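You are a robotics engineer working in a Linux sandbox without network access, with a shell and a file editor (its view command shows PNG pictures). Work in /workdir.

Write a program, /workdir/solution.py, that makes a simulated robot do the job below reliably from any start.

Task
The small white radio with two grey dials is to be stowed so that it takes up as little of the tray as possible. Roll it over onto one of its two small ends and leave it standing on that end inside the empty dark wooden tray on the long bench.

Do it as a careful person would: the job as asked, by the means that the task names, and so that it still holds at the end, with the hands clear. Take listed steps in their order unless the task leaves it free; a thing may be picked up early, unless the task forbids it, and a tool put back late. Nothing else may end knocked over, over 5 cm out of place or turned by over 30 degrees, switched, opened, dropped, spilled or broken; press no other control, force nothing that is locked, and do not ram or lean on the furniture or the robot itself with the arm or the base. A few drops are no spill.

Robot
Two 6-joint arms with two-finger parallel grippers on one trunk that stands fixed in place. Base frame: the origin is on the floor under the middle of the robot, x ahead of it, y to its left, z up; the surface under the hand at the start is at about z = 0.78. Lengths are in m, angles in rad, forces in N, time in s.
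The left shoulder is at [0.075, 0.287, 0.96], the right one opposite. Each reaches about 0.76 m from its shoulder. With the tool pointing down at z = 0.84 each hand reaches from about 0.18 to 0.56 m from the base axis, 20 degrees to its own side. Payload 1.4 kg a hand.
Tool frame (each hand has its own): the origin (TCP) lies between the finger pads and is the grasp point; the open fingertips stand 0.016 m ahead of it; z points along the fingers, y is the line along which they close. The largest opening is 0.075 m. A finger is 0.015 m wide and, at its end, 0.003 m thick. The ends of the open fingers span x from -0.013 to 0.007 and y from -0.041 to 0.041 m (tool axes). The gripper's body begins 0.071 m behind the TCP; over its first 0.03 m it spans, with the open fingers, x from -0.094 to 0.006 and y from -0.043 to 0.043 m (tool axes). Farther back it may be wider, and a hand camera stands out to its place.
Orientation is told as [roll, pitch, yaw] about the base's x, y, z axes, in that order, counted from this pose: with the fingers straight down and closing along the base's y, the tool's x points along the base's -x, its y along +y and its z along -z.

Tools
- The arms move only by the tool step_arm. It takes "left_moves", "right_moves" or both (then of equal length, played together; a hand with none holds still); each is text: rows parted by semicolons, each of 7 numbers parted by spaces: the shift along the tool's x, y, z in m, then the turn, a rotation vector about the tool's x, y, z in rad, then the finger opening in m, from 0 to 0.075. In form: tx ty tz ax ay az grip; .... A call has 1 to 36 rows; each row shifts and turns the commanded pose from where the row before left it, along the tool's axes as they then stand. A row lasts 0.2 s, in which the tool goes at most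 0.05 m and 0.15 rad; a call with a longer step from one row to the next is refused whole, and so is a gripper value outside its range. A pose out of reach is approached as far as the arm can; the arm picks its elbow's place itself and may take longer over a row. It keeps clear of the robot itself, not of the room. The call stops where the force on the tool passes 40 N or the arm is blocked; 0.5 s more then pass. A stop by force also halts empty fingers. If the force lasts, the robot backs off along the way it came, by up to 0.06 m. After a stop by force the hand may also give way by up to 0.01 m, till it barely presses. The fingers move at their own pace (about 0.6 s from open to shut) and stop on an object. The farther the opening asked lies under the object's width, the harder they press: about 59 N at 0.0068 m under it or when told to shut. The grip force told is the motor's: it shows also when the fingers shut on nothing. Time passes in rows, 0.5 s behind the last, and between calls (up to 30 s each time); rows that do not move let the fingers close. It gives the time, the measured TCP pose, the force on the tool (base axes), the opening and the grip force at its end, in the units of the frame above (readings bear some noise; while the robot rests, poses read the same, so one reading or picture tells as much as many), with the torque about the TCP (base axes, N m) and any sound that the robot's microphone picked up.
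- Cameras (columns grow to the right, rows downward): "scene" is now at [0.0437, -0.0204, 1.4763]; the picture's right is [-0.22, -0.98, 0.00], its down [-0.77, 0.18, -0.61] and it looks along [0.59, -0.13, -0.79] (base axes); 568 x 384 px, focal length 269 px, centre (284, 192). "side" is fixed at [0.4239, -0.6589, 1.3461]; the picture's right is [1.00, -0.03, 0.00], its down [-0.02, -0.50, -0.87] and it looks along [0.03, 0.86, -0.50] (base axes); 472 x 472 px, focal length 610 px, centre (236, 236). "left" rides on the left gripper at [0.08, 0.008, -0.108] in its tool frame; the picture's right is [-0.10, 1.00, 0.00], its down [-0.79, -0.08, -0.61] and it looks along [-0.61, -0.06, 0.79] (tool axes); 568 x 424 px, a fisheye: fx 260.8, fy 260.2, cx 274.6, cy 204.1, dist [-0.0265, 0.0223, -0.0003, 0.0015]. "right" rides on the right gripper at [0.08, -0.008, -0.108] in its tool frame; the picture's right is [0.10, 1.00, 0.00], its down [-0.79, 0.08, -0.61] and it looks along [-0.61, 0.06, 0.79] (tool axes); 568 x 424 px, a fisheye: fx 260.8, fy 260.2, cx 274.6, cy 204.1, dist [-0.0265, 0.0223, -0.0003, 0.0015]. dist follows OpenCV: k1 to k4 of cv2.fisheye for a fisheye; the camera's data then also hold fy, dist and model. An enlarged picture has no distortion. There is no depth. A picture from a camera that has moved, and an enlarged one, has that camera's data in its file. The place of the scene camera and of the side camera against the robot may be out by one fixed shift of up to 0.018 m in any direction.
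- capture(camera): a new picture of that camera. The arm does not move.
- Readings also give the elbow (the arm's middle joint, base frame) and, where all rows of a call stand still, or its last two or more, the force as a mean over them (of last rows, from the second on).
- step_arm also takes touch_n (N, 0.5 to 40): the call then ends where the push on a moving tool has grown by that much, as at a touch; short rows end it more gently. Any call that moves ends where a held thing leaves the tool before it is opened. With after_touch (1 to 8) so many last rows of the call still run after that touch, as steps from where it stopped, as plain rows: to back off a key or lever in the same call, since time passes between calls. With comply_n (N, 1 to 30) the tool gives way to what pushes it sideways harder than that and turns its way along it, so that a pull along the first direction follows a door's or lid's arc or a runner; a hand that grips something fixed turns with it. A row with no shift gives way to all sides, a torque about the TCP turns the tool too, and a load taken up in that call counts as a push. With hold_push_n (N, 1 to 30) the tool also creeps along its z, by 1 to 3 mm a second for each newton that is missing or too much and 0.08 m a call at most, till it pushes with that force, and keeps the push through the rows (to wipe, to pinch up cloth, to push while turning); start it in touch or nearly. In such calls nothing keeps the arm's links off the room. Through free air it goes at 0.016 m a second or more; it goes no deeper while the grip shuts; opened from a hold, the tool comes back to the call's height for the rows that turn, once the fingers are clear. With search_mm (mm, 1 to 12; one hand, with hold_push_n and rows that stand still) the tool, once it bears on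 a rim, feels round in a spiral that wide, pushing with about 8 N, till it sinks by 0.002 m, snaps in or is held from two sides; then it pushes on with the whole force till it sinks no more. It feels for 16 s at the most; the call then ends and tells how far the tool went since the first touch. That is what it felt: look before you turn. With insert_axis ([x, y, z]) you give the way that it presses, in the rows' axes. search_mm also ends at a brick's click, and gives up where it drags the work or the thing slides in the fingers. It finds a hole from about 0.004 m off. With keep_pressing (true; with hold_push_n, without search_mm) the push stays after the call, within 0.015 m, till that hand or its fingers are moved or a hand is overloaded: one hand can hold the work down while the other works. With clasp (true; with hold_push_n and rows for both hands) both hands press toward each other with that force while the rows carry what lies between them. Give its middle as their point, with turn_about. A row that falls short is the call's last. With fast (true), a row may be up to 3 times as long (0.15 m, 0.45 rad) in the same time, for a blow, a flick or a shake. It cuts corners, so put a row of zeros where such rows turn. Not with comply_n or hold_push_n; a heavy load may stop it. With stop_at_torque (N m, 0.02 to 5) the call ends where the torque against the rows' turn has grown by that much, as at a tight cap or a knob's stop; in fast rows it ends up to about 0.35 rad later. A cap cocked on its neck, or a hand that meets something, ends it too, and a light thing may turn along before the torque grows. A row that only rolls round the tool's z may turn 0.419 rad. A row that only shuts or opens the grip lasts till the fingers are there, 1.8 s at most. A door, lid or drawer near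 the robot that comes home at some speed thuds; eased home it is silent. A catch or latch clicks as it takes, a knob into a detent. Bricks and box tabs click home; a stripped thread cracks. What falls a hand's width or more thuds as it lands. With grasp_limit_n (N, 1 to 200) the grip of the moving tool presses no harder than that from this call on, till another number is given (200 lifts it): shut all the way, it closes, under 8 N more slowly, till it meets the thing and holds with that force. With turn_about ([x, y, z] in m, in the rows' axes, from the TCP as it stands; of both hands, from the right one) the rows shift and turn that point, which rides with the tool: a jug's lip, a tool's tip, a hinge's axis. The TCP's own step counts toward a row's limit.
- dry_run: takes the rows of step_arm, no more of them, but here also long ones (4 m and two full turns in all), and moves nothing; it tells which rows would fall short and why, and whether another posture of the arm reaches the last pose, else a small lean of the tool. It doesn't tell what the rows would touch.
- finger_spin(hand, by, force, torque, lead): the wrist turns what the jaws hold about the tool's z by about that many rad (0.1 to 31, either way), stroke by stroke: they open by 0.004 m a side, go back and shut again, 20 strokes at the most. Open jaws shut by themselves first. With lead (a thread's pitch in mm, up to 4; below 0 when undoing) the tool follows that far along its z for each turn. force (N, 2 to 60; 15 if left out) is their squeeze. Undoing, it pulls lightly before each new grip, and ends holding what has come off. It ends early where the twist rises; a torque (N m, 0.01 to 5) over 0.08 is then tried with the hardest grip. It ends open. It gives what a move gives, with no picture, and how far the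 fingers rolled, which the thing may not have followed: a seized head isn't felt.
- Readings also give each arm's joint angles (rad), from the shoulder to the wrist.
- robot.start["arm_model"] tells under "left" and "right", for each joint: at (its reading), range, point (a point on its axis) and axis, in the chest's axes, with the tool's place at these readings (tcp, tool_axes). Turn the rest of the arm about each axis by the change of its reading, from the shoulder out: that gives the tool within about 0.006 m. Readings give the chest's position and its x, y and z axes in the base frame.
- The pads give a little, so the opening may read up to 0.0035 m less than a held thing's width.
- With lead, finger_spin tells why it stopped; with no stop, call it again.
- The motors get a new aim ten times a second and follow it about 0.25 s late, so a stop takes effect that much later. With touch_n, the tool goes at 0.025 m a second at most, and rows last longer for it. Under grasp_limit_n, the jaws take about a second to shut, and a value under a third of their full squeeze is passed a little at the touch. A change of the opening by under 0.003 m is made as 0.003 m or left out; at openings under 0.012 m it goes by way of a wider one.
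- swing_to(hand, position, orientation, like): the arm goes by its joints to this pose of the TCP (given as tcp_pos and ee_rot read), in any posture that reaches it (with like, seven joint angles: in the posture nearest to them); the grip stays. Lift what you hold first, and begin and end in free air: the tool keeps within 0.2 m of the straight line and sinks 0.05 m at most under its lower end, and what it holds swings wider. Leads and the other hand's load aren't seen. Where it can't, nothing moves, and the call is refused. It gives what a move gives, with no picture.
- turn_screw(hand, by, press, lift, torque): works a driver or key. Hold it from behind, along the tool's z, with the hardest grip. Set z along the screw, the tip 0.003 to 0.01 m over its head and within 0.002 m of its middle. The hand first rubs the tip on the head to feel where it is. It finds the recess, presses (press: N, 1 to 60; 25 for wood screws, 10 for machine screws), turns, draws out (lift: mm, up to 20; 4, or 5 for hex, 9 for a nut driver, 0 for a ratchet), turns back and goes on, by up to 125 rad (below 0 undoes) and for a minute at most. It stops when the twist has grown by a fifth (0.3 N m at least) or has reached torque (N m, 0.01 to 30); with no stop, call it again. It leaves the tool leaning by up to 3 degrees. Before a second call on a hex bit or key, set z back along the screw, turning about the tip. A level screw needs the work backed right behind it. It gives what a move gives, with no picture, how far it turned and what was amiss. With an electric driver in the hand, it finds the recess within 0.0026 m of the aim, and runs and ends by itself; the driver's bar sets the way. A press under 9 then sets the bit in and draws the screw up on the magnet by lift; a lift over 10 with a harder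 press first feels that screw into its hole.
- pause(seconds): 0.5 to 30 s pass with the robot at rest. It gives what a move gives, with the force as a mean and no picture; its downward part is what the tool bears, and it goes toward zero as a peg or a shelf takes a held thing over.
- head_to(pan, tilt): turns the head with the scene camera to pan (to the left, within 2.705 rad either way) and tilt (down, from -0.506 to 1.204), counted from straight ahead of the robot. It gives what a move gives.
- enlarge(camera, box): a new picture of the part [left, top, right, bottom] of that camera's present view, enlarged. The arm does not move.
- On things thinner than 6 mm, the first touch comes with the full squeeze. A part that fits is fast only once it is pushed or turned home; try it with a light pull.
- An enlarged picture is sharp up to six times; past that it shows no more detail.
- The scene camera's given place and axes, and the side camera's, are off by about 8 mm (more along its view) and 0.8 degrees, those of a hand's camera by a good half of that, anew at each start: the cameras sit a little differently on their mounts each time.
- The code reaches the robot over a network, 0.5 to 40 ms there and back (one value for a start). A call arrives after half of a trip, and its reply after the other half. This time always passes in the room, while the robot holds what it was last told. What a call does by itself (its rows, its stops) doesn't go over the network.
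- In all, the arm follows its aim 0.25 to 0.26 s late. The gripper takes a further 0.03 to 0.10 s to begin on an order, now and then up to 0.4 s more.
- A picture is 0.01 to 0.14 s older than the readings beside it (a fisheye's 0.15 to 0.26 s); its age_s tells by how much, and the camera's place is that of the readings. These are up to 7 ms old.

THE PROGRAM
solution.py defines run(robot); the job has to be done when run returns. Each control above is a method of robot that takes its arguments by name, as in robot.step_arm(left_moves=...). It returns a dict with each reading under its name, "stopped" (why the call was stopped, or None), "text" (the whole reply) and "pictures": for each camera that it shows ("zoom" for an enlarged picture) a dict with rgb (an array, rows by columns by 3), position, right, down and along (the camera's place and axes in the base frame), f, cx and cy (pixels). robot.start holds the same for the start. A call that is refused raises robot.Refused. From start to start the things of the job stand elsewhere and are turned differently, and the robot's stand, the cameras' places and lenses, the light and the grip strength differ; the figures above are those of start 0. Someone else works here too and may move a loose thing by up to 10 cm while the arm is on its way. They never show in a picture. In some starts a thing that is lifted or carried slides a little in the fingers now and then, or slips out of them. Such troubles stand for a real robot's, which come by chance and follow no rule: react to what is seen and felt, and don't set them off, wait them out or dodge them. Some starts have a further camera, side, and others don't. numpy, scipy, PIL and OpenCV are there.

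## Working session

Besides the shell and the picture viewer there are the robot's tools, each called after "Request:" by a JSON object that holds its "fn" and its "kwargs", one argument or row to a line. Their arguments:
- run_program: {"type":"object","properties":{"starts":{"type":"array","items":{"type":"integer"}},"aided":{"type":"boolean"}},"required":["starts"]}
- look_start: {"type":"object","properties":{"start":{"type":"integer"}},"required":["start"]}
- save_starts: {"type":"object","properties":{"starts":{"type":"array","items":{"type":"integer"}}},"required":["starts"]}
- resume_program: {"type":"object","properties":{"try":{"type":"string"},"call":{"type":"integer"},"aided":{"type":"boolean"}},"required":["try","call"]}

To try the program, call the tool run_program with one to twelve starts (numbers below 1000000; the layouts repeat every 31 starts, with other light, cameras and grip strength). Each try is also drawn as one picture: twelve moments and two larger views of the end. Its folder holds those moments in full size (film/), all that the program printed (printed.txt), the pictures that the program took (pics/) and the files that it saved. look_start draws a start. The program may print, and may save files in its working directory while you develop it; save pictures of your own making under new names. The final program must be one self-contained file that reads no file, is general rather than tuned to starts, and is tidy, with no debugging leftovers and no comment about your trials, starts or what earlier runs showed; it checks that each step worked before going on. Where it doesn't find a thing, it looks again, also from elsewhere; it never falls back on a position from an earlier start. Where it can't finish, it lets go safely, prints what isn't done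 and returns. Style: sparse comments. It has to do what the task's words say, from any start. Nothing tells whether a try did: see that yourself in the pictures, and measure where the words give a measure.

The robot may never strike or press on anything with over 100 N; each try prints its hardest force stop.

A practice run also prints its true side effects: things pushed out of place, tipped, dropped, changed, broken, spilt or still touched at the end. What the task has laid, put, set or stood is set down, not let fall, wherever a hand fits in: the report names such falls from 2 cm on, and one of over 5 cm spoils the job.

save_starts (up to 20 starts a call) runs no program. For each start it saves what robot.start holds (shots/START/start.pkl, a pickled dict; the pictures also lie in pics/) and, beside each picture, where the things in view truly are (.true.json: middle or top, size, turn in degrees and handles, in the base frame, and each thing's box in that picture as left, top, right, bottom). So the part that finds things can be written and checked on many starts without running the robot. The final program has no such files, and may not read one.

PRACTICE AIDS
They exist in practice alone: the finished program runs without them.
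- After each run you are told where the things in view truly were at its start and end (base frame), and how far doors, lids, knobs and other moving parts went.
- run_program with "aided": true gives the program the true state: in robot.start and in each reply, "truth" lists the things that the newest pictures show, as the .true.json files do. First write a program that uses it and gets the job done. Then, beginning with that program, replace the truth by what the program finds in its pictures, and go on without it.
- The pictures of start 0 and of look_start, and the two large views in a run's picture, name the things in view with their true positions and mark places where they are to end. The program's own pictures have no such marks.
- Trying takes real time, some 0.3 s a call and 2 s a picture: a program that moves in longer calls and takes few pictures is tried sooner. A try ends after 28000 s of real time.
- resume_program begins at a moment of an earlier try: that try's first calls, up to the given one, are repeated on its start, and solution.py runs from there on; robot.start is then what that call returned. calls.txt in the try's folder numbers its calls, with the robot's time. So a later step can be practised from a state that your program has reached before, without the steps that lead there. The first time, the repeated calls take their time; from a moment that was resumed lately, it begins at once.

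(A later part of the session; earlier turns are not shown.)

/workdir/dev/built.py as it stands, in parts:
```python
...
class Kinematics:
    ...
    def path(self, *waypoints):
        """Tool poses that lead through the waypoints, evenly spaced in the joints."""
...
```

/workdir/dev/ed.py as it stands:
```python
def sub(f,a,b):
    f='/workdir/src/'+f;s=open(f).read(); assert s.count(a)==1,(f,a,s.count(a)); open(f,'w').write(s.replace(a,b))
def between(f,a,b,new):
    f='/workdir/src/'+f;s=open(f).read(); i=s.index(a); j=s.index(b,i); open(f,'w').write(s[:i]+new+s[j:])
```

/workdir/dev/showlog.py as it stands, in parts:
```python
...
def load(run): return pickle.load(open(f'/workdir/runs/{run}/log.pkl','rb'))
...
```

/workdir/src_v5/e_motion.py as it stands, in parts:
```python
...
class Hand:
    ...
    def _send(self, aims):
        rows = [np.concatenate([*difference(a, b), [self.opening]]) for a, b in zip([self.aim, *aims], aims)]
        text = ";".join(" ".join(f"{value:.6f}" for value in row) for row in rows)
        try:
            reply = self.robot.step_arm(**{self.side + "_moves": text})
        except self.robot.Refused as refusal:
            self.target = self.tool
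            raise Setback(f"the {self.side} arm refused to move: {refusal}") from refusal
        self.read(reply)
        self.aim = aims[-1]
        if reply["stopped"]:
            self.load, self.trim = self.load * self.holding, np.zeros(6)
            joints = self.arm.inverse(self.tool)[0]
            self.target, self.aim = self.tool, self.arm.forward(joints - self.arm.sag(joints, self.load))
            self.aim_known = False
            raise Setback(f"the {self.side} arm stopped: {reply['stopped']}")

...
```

```bash
cd /workdir && python - <<'E'
import pickle,glob,re
for r in ['runs/043_start30','runs/040_start96']:
    s,L=pickle.load(open(r+'/log.pkl','rb'))
    n=0
    for i,e in enumerate(L):
        if e[1]=='mark': 
            continue
        t=e[3].get('text','')
        if 'out of reach' in t:
            n+=1
            rows=e[2].get('left_moves',e[2].get('right_moves','')).count(';')+1
            print(r,e[0],e[1],'rows',rows,[l for l in t.split('\n') if 'out of reach' in l], [k for k in e[3] if 'reach' in k], e[3]['time_s'], L[i-1][3].get('time_s') if L[i-1][1]!='mark' else None)
            if n>5: break
    if r.endswith('96'):
        for e in L:
            if e[1]=='mark':
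                if e[2] not in('fit',): print('   mark',e[0],e[2], e[3].get('why',''))
            elif e[3].get('time_s',0)>340 and e[3].get('time_s',0)<400:
                print(e[0],e[1],e[3]['time_s'],e[3]['left_tcp_pos'],e[3]['left_ee_rot'],e[3]['left_gripper_width'],e[2].get('left_moves','').count(';')+1,[l for l in e[3]['text'].split('\n') if 'out of reach' in l])
E
```

```text
runs/043_start30 69 step_arm rows 7 ["left hand out of reach, approached as far as the arm can: row 4 (row 4: the arm would meet the robot's body; short by 0.004 m and 0.0 rad)"] ['left hand out of reach, approached as far as the arm can'] 128.0 126.7
runs/043_start30 70 step_arm rows 7 ["left hand out of reach, approached as far as the arm can: row 3 (row 3: the arm would meet the robot's body; short by 0.003 m and 0.017 rad)"] ['left hand out of reach, approached as far as the arm can'] 129.1 128.0
runs/043_start30 74 step_arm rows 1 ["left hand out of reach, approached as far as the arm can: row 1 (row 1: the arm would meet the robot's body; short by 0.005 m and 0.035 rad)"] ['left hand out of reach, approached as far as the arm can'] 136.6 135.9
runs/043_start30 75 step_arm rows 1 ["left hand out of reach, approached as far as the arm can: row 1 (row 1: the arm would meet the robot's body; short by 0.004 m and 0.017 rad)"] ['left hand out of reach, approached as far as the arm can'] 137.3 136.6
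runs/043_start30 77 step_arm rows 11 ['left hand out of reach, approached as far as the arm can: row 5 (row 5: the arm would meet the other arm; short by 0.005 m and 0.017 rad)'] ['left hand out of reach, approached as far as the arm can'] 140.2 138.6
runs/043_start30 80 step_arm rows 11 ['left hand out of reach, approached as far as the arm can: row 2 (row 2: joint 4 at its end (1 is at the shoulder); short by 0.011 m and 0.017 rad)'] ['left hand out of reach, approached as far as the arm can'] 144.3 143.4
runs/040_start96 188 step_arm rows 3 ["left hand out of reach, approached as far as the arm can: row 1 (row 1: the arm can't take that pose from this posture; short by 0.0 m and 0.07 rad)"] ['left hand out of reach, approached as far as the arm can'] 362.9 None
   mark 0 survey 
   mark 5 /survey 
   mark 5 plan 
   mark 5 approach 
   mark 7 sight_radio 
   mark 8 /sight_radio 
   mark 8 way_in 
   mark 8 /way_in 
   mark 8 advance 
   mark 9 sight_radio 
   mark 10 /sight_radio 
   mark 10 /advance 
   mark 10 way_in 
   mark 10 /way_in 
   mark 10 advance 
   mark 11 sight_radio 
   mark 12 /sight_radio 
   mark 12 /advance 
   mark 12 way_in 
   mark 12 /way_in 
   mark 12 advance 
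   mark 13 sight_radio 
   mark 14 /sight_radio 
   mark 14 /advance 
   mark 14 /approach 
   mark 14 grasp 
   mark 15 /grasp 
   mark 15 lift 
   mark 16 rise 
   mark 17 setback the right arm stopped: stopped in row 6 (right hand): the held thing left the tool; the commanded pose is now the measured one
   mark 17 /rise 
   mark 17 setback the right arm stopped: stopped in row 6 (right hand): the held thing left the tool; the commanded pose is now the measured one
   mark 17 /lift 
   mark 17 withdraw 
   mark 22 /withdraw 
   mark 22 survey 
   mark 25 /survey 
   mark 25 plan 
   mark 25 approach 
   mark 27 sight_radio 
   mark 28 /sight_radio 
   mark 28 way_in 
   mark 28 /way_in 
   mark 28 advance 
   mark 30 sight_radio 
   mark 31 /sight_radio 
   mark 31 /advance 
   mark 31 way_in 
   mark 31 /way_in 
   mark 31 advance 
   mark 32 sight_radio 
   mark 33 /sight_radio 
   mark 33 /advance 
   mark 33 way_in 
   mark 33 /way_in 
   mark 33 advance 
   mark 34 sight_radio 
   mark 35 /sight_radio 
   mark 35 /advance 
   mark 35 /approach 
   mark 35 grasp 
   mark 36 /grasp 
   mark 36 lift 
   mark 37 rise 
   mark 38 /rise 
   mark 41 sight_grip 
   mark 41 /sight_grip 
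   mark 41 /lift 
   mark 41 lay_down 
   mark 41 cross 
   mark 41 rise 
   mark 42 /rise 
   mark 44 /cross 
   mark 44 roll 
   mark 46 /roll 
   mark 47 sight_grip 
   mark 47 /sight_grip 
   mark 47 touch_down 
   mark 53 /touch_down 
   mark 53 /lay_down 
   mark 53 withdraw 
   mark 57 /withdraw 
   mark 57 survey 
   mark 60 /survey 
   mark 60 plan 
   mark 60 approach 
   mark 62 sight_radio 
   mark 63 /sight_radio 
   mark 63 way_in 
   mark 63 /way_in 
   mark 63 advance 
   mark 65 sight_radio 
   mark 66 /sight_radio 
   mark 66 /advance 
   mark 66 way_in 
   mark 66 /way_in 
   mark 66 advance 
   mark 67 sight_radio 
   mark 68 /sight_radio 
   mark 68 /advance 
   mark 68 way_in 
   mark 68 /way_in 
   mark 68 advance 
   mark 69 sight_radio 
   mark 70 /sight_radio 
   mark 70 /advance 
   mark 70 /approach 
   mark 70 grasp 
   mark 71 /grasp 
   mark 71 lift 
   mark 72 rise 
   mark 73 /rise 
   mark 76 sight_grip 
   mark 76 /sight_grip 
   mark 76 /lift 
   mark 76 lay_down 
   mark 76 cross 
   mark 76 rise 
   mark 77 /rise 
   mark 79 /cross 
   mark 79 roll 
   mark 81 /roll 
   mark 82 sight_grip 
   mark 82 /sight_grip 
   mark 82 touch_down 
   mark 88 /touch_down 
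   mark 88 /lay_down 
   mark 88 withdraw 
   mark 92 /withdraw 
   mark 92 survey 
   mark 95 /survey 
   mark 95 plan 
   mark 95 approach 
   mark 97 sight_radio 
   mark 98 /sight_radio 
   mark 98 way_in 
   mark 98 /way_in 
   mark 98 advance 
   mark 100 sight_radio 
   mark 101 /sight_radio 
   mark 101 /advance 
   mark 101 way_in 
   mark 101 /way_in 
   mark 101 advance 
   mark 102 sight_radio 
   mark 103 /sight_radio 
   mark 103 /advance 
   mark 103 way_in 
   mark 103 /way_in 
   mark 103 advance 
   mark 104 sight_radio 
   mark 105 /sight_radio 
   mark 105 /advance 
   mark 105 /approach 
   mark 108 withdraw 
   mark 112 /withdraw 
   mark 112 survey 
   mark 115 /survey 
   mark 115 plan 
   mark 115 approach 
   mark 117 sight_radio 
   mark 118 /sight_radio 
   mark 118 way_in 
   mark 118 /way_in 
   mark 118 advance 
   mark 120 sight_radio 
   mark 121 /sight_radio 
   mark 121 /advance 
   mark 121 way_in 
   mark 121 /way_in 
   mark 121 advance 
   mark 122 sight_radio 
   mark 123 /sight_radio 
   mark 123 /advance 
   mark 123 way_in 
   mark 123 /way_in 
   mark 123 advance 
   mark 124 sight_radio 
   mark 125 /sight_radio 
   mark 125 /advance 
   mark 125 /approach 
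   mark 128 withdraw 
   mark 132 /withdraw 
   mark 132 survey 
   mark 135 /survey 
   mark 135 plan 
   mark 135 approach 
   mark 137 sight_radio 
   mark 138 /sight_radio 
   mark 138 way_in 
   mark 138 /way_in 
   mark 138 advance 
   mark 139 sight_radio 
   mark 140 /sight_radio 
   mark 140 /advance 
   mark 140 way_in 
   mark 140 /way_in 
   mark 140 advance 
   mark 141 sight_radio 
   mark 142 /sight_radio 
   mark 142 /advance 
   mark 142 way_in 
   mark 142 /way_in 
   mark 142 advance 
   mark 144 sight_radio 
   mark 145 /sight_radio 
   mark 145 /advance 
   mark 145 /approach 
   mark 148 withdraw 
   mark 152 /withdraw 
   mark 152 survey 
   mark 155 /survey 
   mark 155 plan 
   mark 155 approach 
   mark 157 sight_radio 
   mark 158 /sight_radio 
   mark 158 way_in 
   mark 158 /way_in 
   mark 158 advance 
   mark 159 sight_radio 
   mark 160 /sight_radio 
   mark 160 /advance 
   mark 160 way_in 
   mark 160 /way_in 
   mark 160 advance 
   mark 162 sight_radio 
   mark 163 /sight_radio 
   mark 163 /advance 
   mark 163 way_in 
   mark 163 /way_in 
   mark 163 advance 
   mark 164 sight_radio 
   mark 165 /sight_radio 
   mark 165 /advance 
   mark 165 /approach 
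   mark 168 withdraw 
   mark 172 /withdraw 
   mark 172 survey 
   mark 175 /survey 
   mark 175 plan 
   mark 175 approach 
176 step_arm 348.0 [0.4718, -0.0095, 0.9729] [0.009, -0.787, -0.035] 0.075 27 []
177 pause 350.1 [0.4718, -0.0097, 0.9731] [0.007, -0.787, -0.033] 0.075 1 []
   mark 177 sight_radio 
   mark 178 /sight_radio 
   mark 178 way_in 
   mark 178 /way_in 
   mark 178 advance 
179 step_arm 351.7 [0.4751, -0.036, 0.9413] [-0.035, -0.826, -0.009] 0.075 3 []
   mark 179 sight_radio 
   mark 180 /sight_radio 
   mark 180 /advance 
   mark 180 way_in 
   mark 180 /way_in 
   mark 180 advance 
181 step_arm 353.2 [0.4957, -0.0374, 0.9204] [-0.028, -0.824, -0.021] 0.075 2 []
   mark 181 sight_radio 
   mark 182 /sight_radio 
   mark 182 /advance 
   mark 182 way_in 
   mark 182 /way_in 
   mark 182 advance 
183 step_arm 355.9 [0.5364, -0.0366, 0.8843] [-0.037, -0.822, -0.011] 0.075 8 []
   mark 183 sight_radio 
   mark 184 /sight_radio 
   mark 184 /advance 
   mark 184 /approach 
185 step_arm 357.8 [0.5368, -0.0369, 0.8847] [-0.04, -0.824, -0.007] 0.057 3 []
186 step_arm 360.1 [0.5447, -0.0401, 0.8767] [-0.077, -0.867, 0.022] 0.057 9 []
187 step_arm 361.5 [0.5456, -0.038, 0.8764] [-0.07, -0.872, 0.024] 0.044 3 []
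   mark 187 withdraw 
188 step_arm 362.9 [0.5465, -0.0382, 0.8781] [-0.072, -0.88, 0.03] 0.075 3 ["left hand out of reach, approached as far as the arm can: row 1 (row 1: the arm can't take that pose from this posture; short by 0.0 m and 0.07 rad)"]
189 step_arm 365.6 [0.4731, -0.0309, 0.9098] [-0.075, -0.876, 0.026] 0.075 11 []
190 step_arm 366.8 [0.458, -0.0281, 0.9494] [-0.072, -0.88, 0.025] 0.075 3 []
191 step_arm 372.7 [0.2516, 0.4272, 0.9794] [-0.046, -0.037, 0.557] 0.075 27 []
   mark 191 /withdraw 
   mark 191 survey 
192 head_to 373.8 [0.2516, 0.4272, 0.9794] [-0.046, -0.037, 0.557] 0.075 1 []
   mark 194 /survey 
   mark 194 plan 
   mark 194 approach 
195 step_arm 389.6 [0.2518, 0.4275, 0.9795] [-0.045, -0.037, 0.558] 0.075 1 []
196 pause 391.6 [0.2519, 0.4275, 0.9795] [-0.045, -0.038, 0.558] 0.075 1 []
   mark 196 sight_radio 
   mark 197 /sight_radio 
   mark 197 way_in 
   mark 197 /way_in 
   mark 197 advance 
198 step_arm 393.1 [0.2519, 0.4275, 0.9795] [-0.045, -0.038, 0.558] 0.075 1 []
   mark 198 sight_radio 
   mark 199 /sight_radio 
   mark 199 /advance 
   mark 199 way_in 
   mark 199 /way_in 
   mark 199 advance 
200 step_arm 394.9 [0.2519, 0.4276, 0.9796] [-0.045, -0.038, 0.558] 0.075 1 []
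201 step_arm 395.6 [0.2519, 0.4276, 0.9796] [-0.045, -0.038, 0.558] 0.075 1 []
202 step_arm 396.3 [0.2519, 0.4276, 0.9796] [-0.045, -0.038, 0.558] 0.075 1 []
   mark 202 sight_radio 
   mark 203 /sight_radio 
   mark 203 /advance 
   mark 203 way_in 
   mark 203 /way_in 
   mark 203 advance 
204 step_arm 399.0 [0.252, 0.4276, 0.9796] [-0.045, -0.038, 0.558] 0.075 1 []
   mark 204 sight_radio 
   mark 205 /sight_radio 
   mark 205 /advance 
   mark 205 /approach 
   mark 208 withdraw 
   mark 212 /withdraw 
   mark 212 survey 
   mark 215 /survey 
   mark 215 plan 
   mark 215 approach 
   mark 217 sight_radio 
   mark 218 /sight_radio 
   mark 218 way_in 
   mark 218 /way_in 
   mark 218 advance 
   mark 220 sight_radio 
   mark 221 /sight_radio 
   mark 221 /advance 
   mark 221 way_in 
   mark 221 /way_in 
   mark 221 advance 
   mark 222 sight_radio 
   mark 223 /sight_radio 
   mark 223 /advance 
   mark 223 way_in 
   mark 223 /way_in 
   mark 223 advance 
   mark 224 sight_radio 
   mark 225 /sight_radio 
   mark 225 /advance 
   mark 225 /approach 
   mark 228 withdraw 
   mark 232 /withdraw 
   mark 232 survey 
   mark 235 /survey 
```

```bash
cd /workdir && python - <<'E'
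import sys; sys.path.insert(0,'dev')
from ed import sub
sub('src/e_motion.py','''        if reply["stopped"]:
''','''        stopped = reply["stopped"] or next((line for line in reply["text"].splitlines() if "out of reach" in line), None)
        if stopped:
''')
sub('src/e_motion.py','''arm stopped: {reply['stopped']}")''','''arm stopped: {stopped}")''')
E
sed -n 55,75p src/e_motion.py; awk 'length>120' src/*.py; cat dev/mkstage.sh; cat dev/stage*.py | head -150
```

```text
            aims.extend(straight(aims[-1] if aims else self.aim, aim, 0.048, 0.145))
        self.target, self.load, self.trim = self.arm.forward(joints[-1]), loads[-1], trims[-1]
        for first in range(0, len(aims), 36):
            self._send(aims[first:first + 36])

    def _send(self, aims):
        rows = [np.concatenate([*difference(a, b), [self.opening]]) for a, b in zip([self.aim, *aims], aims)]
        text = ";".join(" ".join(f"{value:.6f}" for value in row) for row in rows)
        try:
            reply = self.robot.step_arm(**{self.side + "_moves": text})
        except self.robot.Refused as refusal:
            self.target = self.tool
            raise Setback(f"the {self.side} arm refused to move: {refusal}") from refusal
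        self.read(reply)
        self.aim = aims[-1]
        if reply["stopped"]:
            self.load, self.trim = self.load * self.holding, np.zeros(6)
            joints = self.arm.inverse(self.tool)[0]
            self.target, self.aim = self.tool, self.arm.forward(joints - self.arm.sag(joints, self.load))
            self.aim_known = False
            raise Setback(f"the {self.side} arm stopped: {reply['stopped']}")
#!/bin/bash
cd /workdir; sed "s/CASELIST/$1/" dev/stage.py > /tmp/stage_$$.py; ./build.sh dev /tmp/stage_$$.py; rm /tmp/stage_$$.py


# ---- development: first put the radio against a wall of the tray (needs the aid), then do the job
CASES = [CASELIST]
def _truth(robot, name='battery radio'):
    for t in robot.capture(camera='scene')['truth']:
        if t['name'] == name: return t
def _stage(robot):
    hands = {side: Hand(robot, side) for side in ("left", "right")}
    arms = {side: hand.arm for side, hand in hands.items()}
    rng = np.random.default_rng()
    kind, inside = CASES[int(rng.integers(len(CASES)))]
    gap_left = rng.choice([-0.012, -0.012, -0.004, 0.004])
    print('stage', kind, inside, gap_left)
    for _ in range(5):
        room = survey(robot, hands)
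        tray = room.tray
        goals, normals = [], []
        for axis, sign, along, flip in itertools.product((0, 1), (-1, 1), (-0.015, 0, 0.015), (0, np.pi)):
            n = sign * tray[:3, axis]
            toward = n if inside else -n
            R = turn((np.arctan2(toward[1], toward[0]) - np.pi / 2 + flip) * UP)
            place = tray[:3, 3] + n * (TRAY.half[axis] - TRAY_WALL * inside) - toward * 0.068 + along * tray[:3, 1 - axis]
            place[2] = BENCH + 0.035 + TRAY_FLOOR * inside
            if 0.3 < place[0] < 0.52 and (inside or n[1] < -0.5): goals.append(pose(R, place)); normals.append(toward)
        goals = np.array(goals)
        options = [p for p in plans(arms, room, dict.fromkeys((-1, 1), (goals, rng.random(len(goals)) * 0.5))) if abs(p.grip[0, 2]) < 0.7]
        plan = max(options, key=lambda p: p.score)
        toward = normals[int(np.argmin(np.abs(goals - plan.goal).sum((1, 2))))]
        t = Transfer(hands[plan.side], room, plan)
        def carry():
            t.approach(); t.grasp(); b = t.bias; g = room.radio @ t.grip; t.lift()
            t.bias = pose(None, (b @ g - g)[:3, 3] * [1, 1, 0]); t.lay_down()
            if kind != 'up':
                hand = t.hand
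                edge = (t.held[:3, 3] - 0.03 * toward - 0.035 * UP)
                first = hand.target
                hand.move(hand.arm.eased(np.array([pose(None, edge + 0.004 * UP) @ pose(turn(a * np.cross(UP, -toward))) @ pose(None, -edge) @ first for a in np.linspace(0.06, 0.92, 14)]), margin=0.0))
                hand.settle()
                hand.fingers(OPEN)
                hand.go_toward(backed_off(hand.target, 0.05), 0.006)
                hand.go_toward(shifted(hand.target, 0.06 * UP), 0.01)
            room.radio = t.goal
        ok = attempt(carry)
        attempt(t.withdraw)
        if ok: break
    room = survey(robot, hands)
    r, tr = _truth(robot), _truth(robot, 'wooden desk tray')
    print('staged 1', r['centre'], r['yaw'], r['tilt'], top_axis(room.radio))
    centre = np.array(r['centre'])
    half, high = (0.03, 0.035) if top_axis(room.radio)[0] == 2 else (0.035, 0.03)
    axis = int(np.argmax(np.abs(toward @ tray[:3, :2])))
    wall = (TRAY.half[axis] - TRAY_WALL) if inside else -TRAY.half[axis]
    gap_now = wall - (centre - np.array(tr['centre'])) @ toward - half
    best = None
    for side, arm in arms.items():
        for flip in (-1, 1):
            y, z = flip * toward, -UP
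            a = pose(np.column_stack([np.cross(y, z), y, z]), centre - toward * (half + 0.035) + (high - 0.022 + FINGERTIP) * UP)
            b = shifted(a, toward * (0.035 - 0.008 + gap_now - gap_left))
            m = arm.inverse(np.array([a, b, shifted(a, 0.06 * UP)]))[1].min()
            if best is None or m > best[0]: best = m, side, a, b
    m, side, a, b = best
    hand = hands[side]
    hand.reach_out(room, hand.arm.eased(shifted(a, 0.07 * UP)))
    hand.fingers(0.0)
    hand.go(hand.arm.eased(a), 0.01); hand.go(hand.arm.eased(b), 0.004); hand.settle()
    hand.go(hand.arm.eased(shifted(b, -0.02 * toward)), 0.005); hand.go(hand.arm.eased(shifted(b, -0.02 * toward + 0.08 * UP)), 0.01)
    hand.fingers(OPEN); hand.park(room)
    r, tr = _truth(robot), _truth(robot, 'wooden desk tray')
    print('staged 2', r['centre'], r['yaw'], r['tilt'], 'tray', tr['centre'], tr['yaw'], 'gap at middle', round(wall - (np.array(r['centre']) - np.array(tr['centre'])) @ toward - half, 4), 'call', robot.n)
    return hands
_Hand = Hand
def _both(robot):
    global Hand
    hands = _stage(robot)
    Hand = lambda robot, side: hands[side]
    _job(robot)
_job, _run = _run, _both
_choose2 = choose_plan
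def choose_plan(*a):
    p = _choose2(*a); print('plan', p.side, 'drag' if p.drags else 'tray' if abs(p.goal[2, 0]) > .9 else 'bench', round(p.ease, 2), 'lean', round(np.degrees(np.arcsin(p.grip[0, 2]))), 'axis', top_axis(a[1].radio), np.round(a[1].radio[:3, 3], 3), 'call', LOG.n); return pTraceback (most recent call last):
  File "<stdin>", line 3, in <module>
  File "/workdir/dev/ed.py", line 2, in sub
    f='/workdir/src/'+f;s=open(f).read(); assert s.count(a)==1,(f,a,s.count(a)); open(f,'w').write(s.replace(a,b))
                          ~~~~^^^
FileNotFoundError: [Errno 2] No such file or directory: '/workdir/src/src/e_motion.py'
```

```bash
cd /workdir && python - <<'E'
import sys; sys.path.insert(0,'dev')
from ed import sub
sub('e_motion.py','''        if reply["stopped"]:
''','''        short = [line for line in reply["text"].splitlines() if "out of reach" in line]
        if reply["stopped"] or short:
''')
sub('e_motion.py','''arm stopped: {reply['stopped']}")''','''arm stopped: {reply['stopped'] or short[0]}")''')
E
sed -n 60,78p src/e_motion.py; awk 'length>120' src/*.py; ./build.sh; python dev/lint.py
```

```text
    def _send(self, aims):
        rows = [np.concatenate([*difference(a, b), [self.opening]]) for a, b in zip([self.aim, *aims], aims)]
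        text = ";".join(" ".join(f"{value:.6f}" for value in row) for row in rows)
        try:
            reply = self.robot.step_arm(**{self.side + "_moves": text})
        except self.robot.Refused as refusal:
            self.target = self.tool
            raise Setback(f"the {self.side} arm refused to move: {refusal}") from refusal
        self.read(reply)
        self.aim = aims[-1]
        short = [line for line in reply["text"].splitlines() if "out of reach" in line]
        if reply["stopped"] or short:
            self.load, self.trim = self.load * self.holding, np.zeros(6)
            joints = self.arm.inverse(self.tool)[0]
            self.target, self.aim = self.tool, self.arm.forward(joints - self.arm.sag(joints, self.load))
            self.aim_known = False
            raise Setback(f"the {self.side} arm stopped: {reply['stopped'] or short[0]}")

    def go(self, target, stride=0.02, load=None):
1405 solution.py
undefined top LOG
undefined g LOG
undefined fit LOG
undefined choose_plan LOG
undefined survey LOG
undefined run LOG
attrs never read {'last'}
```

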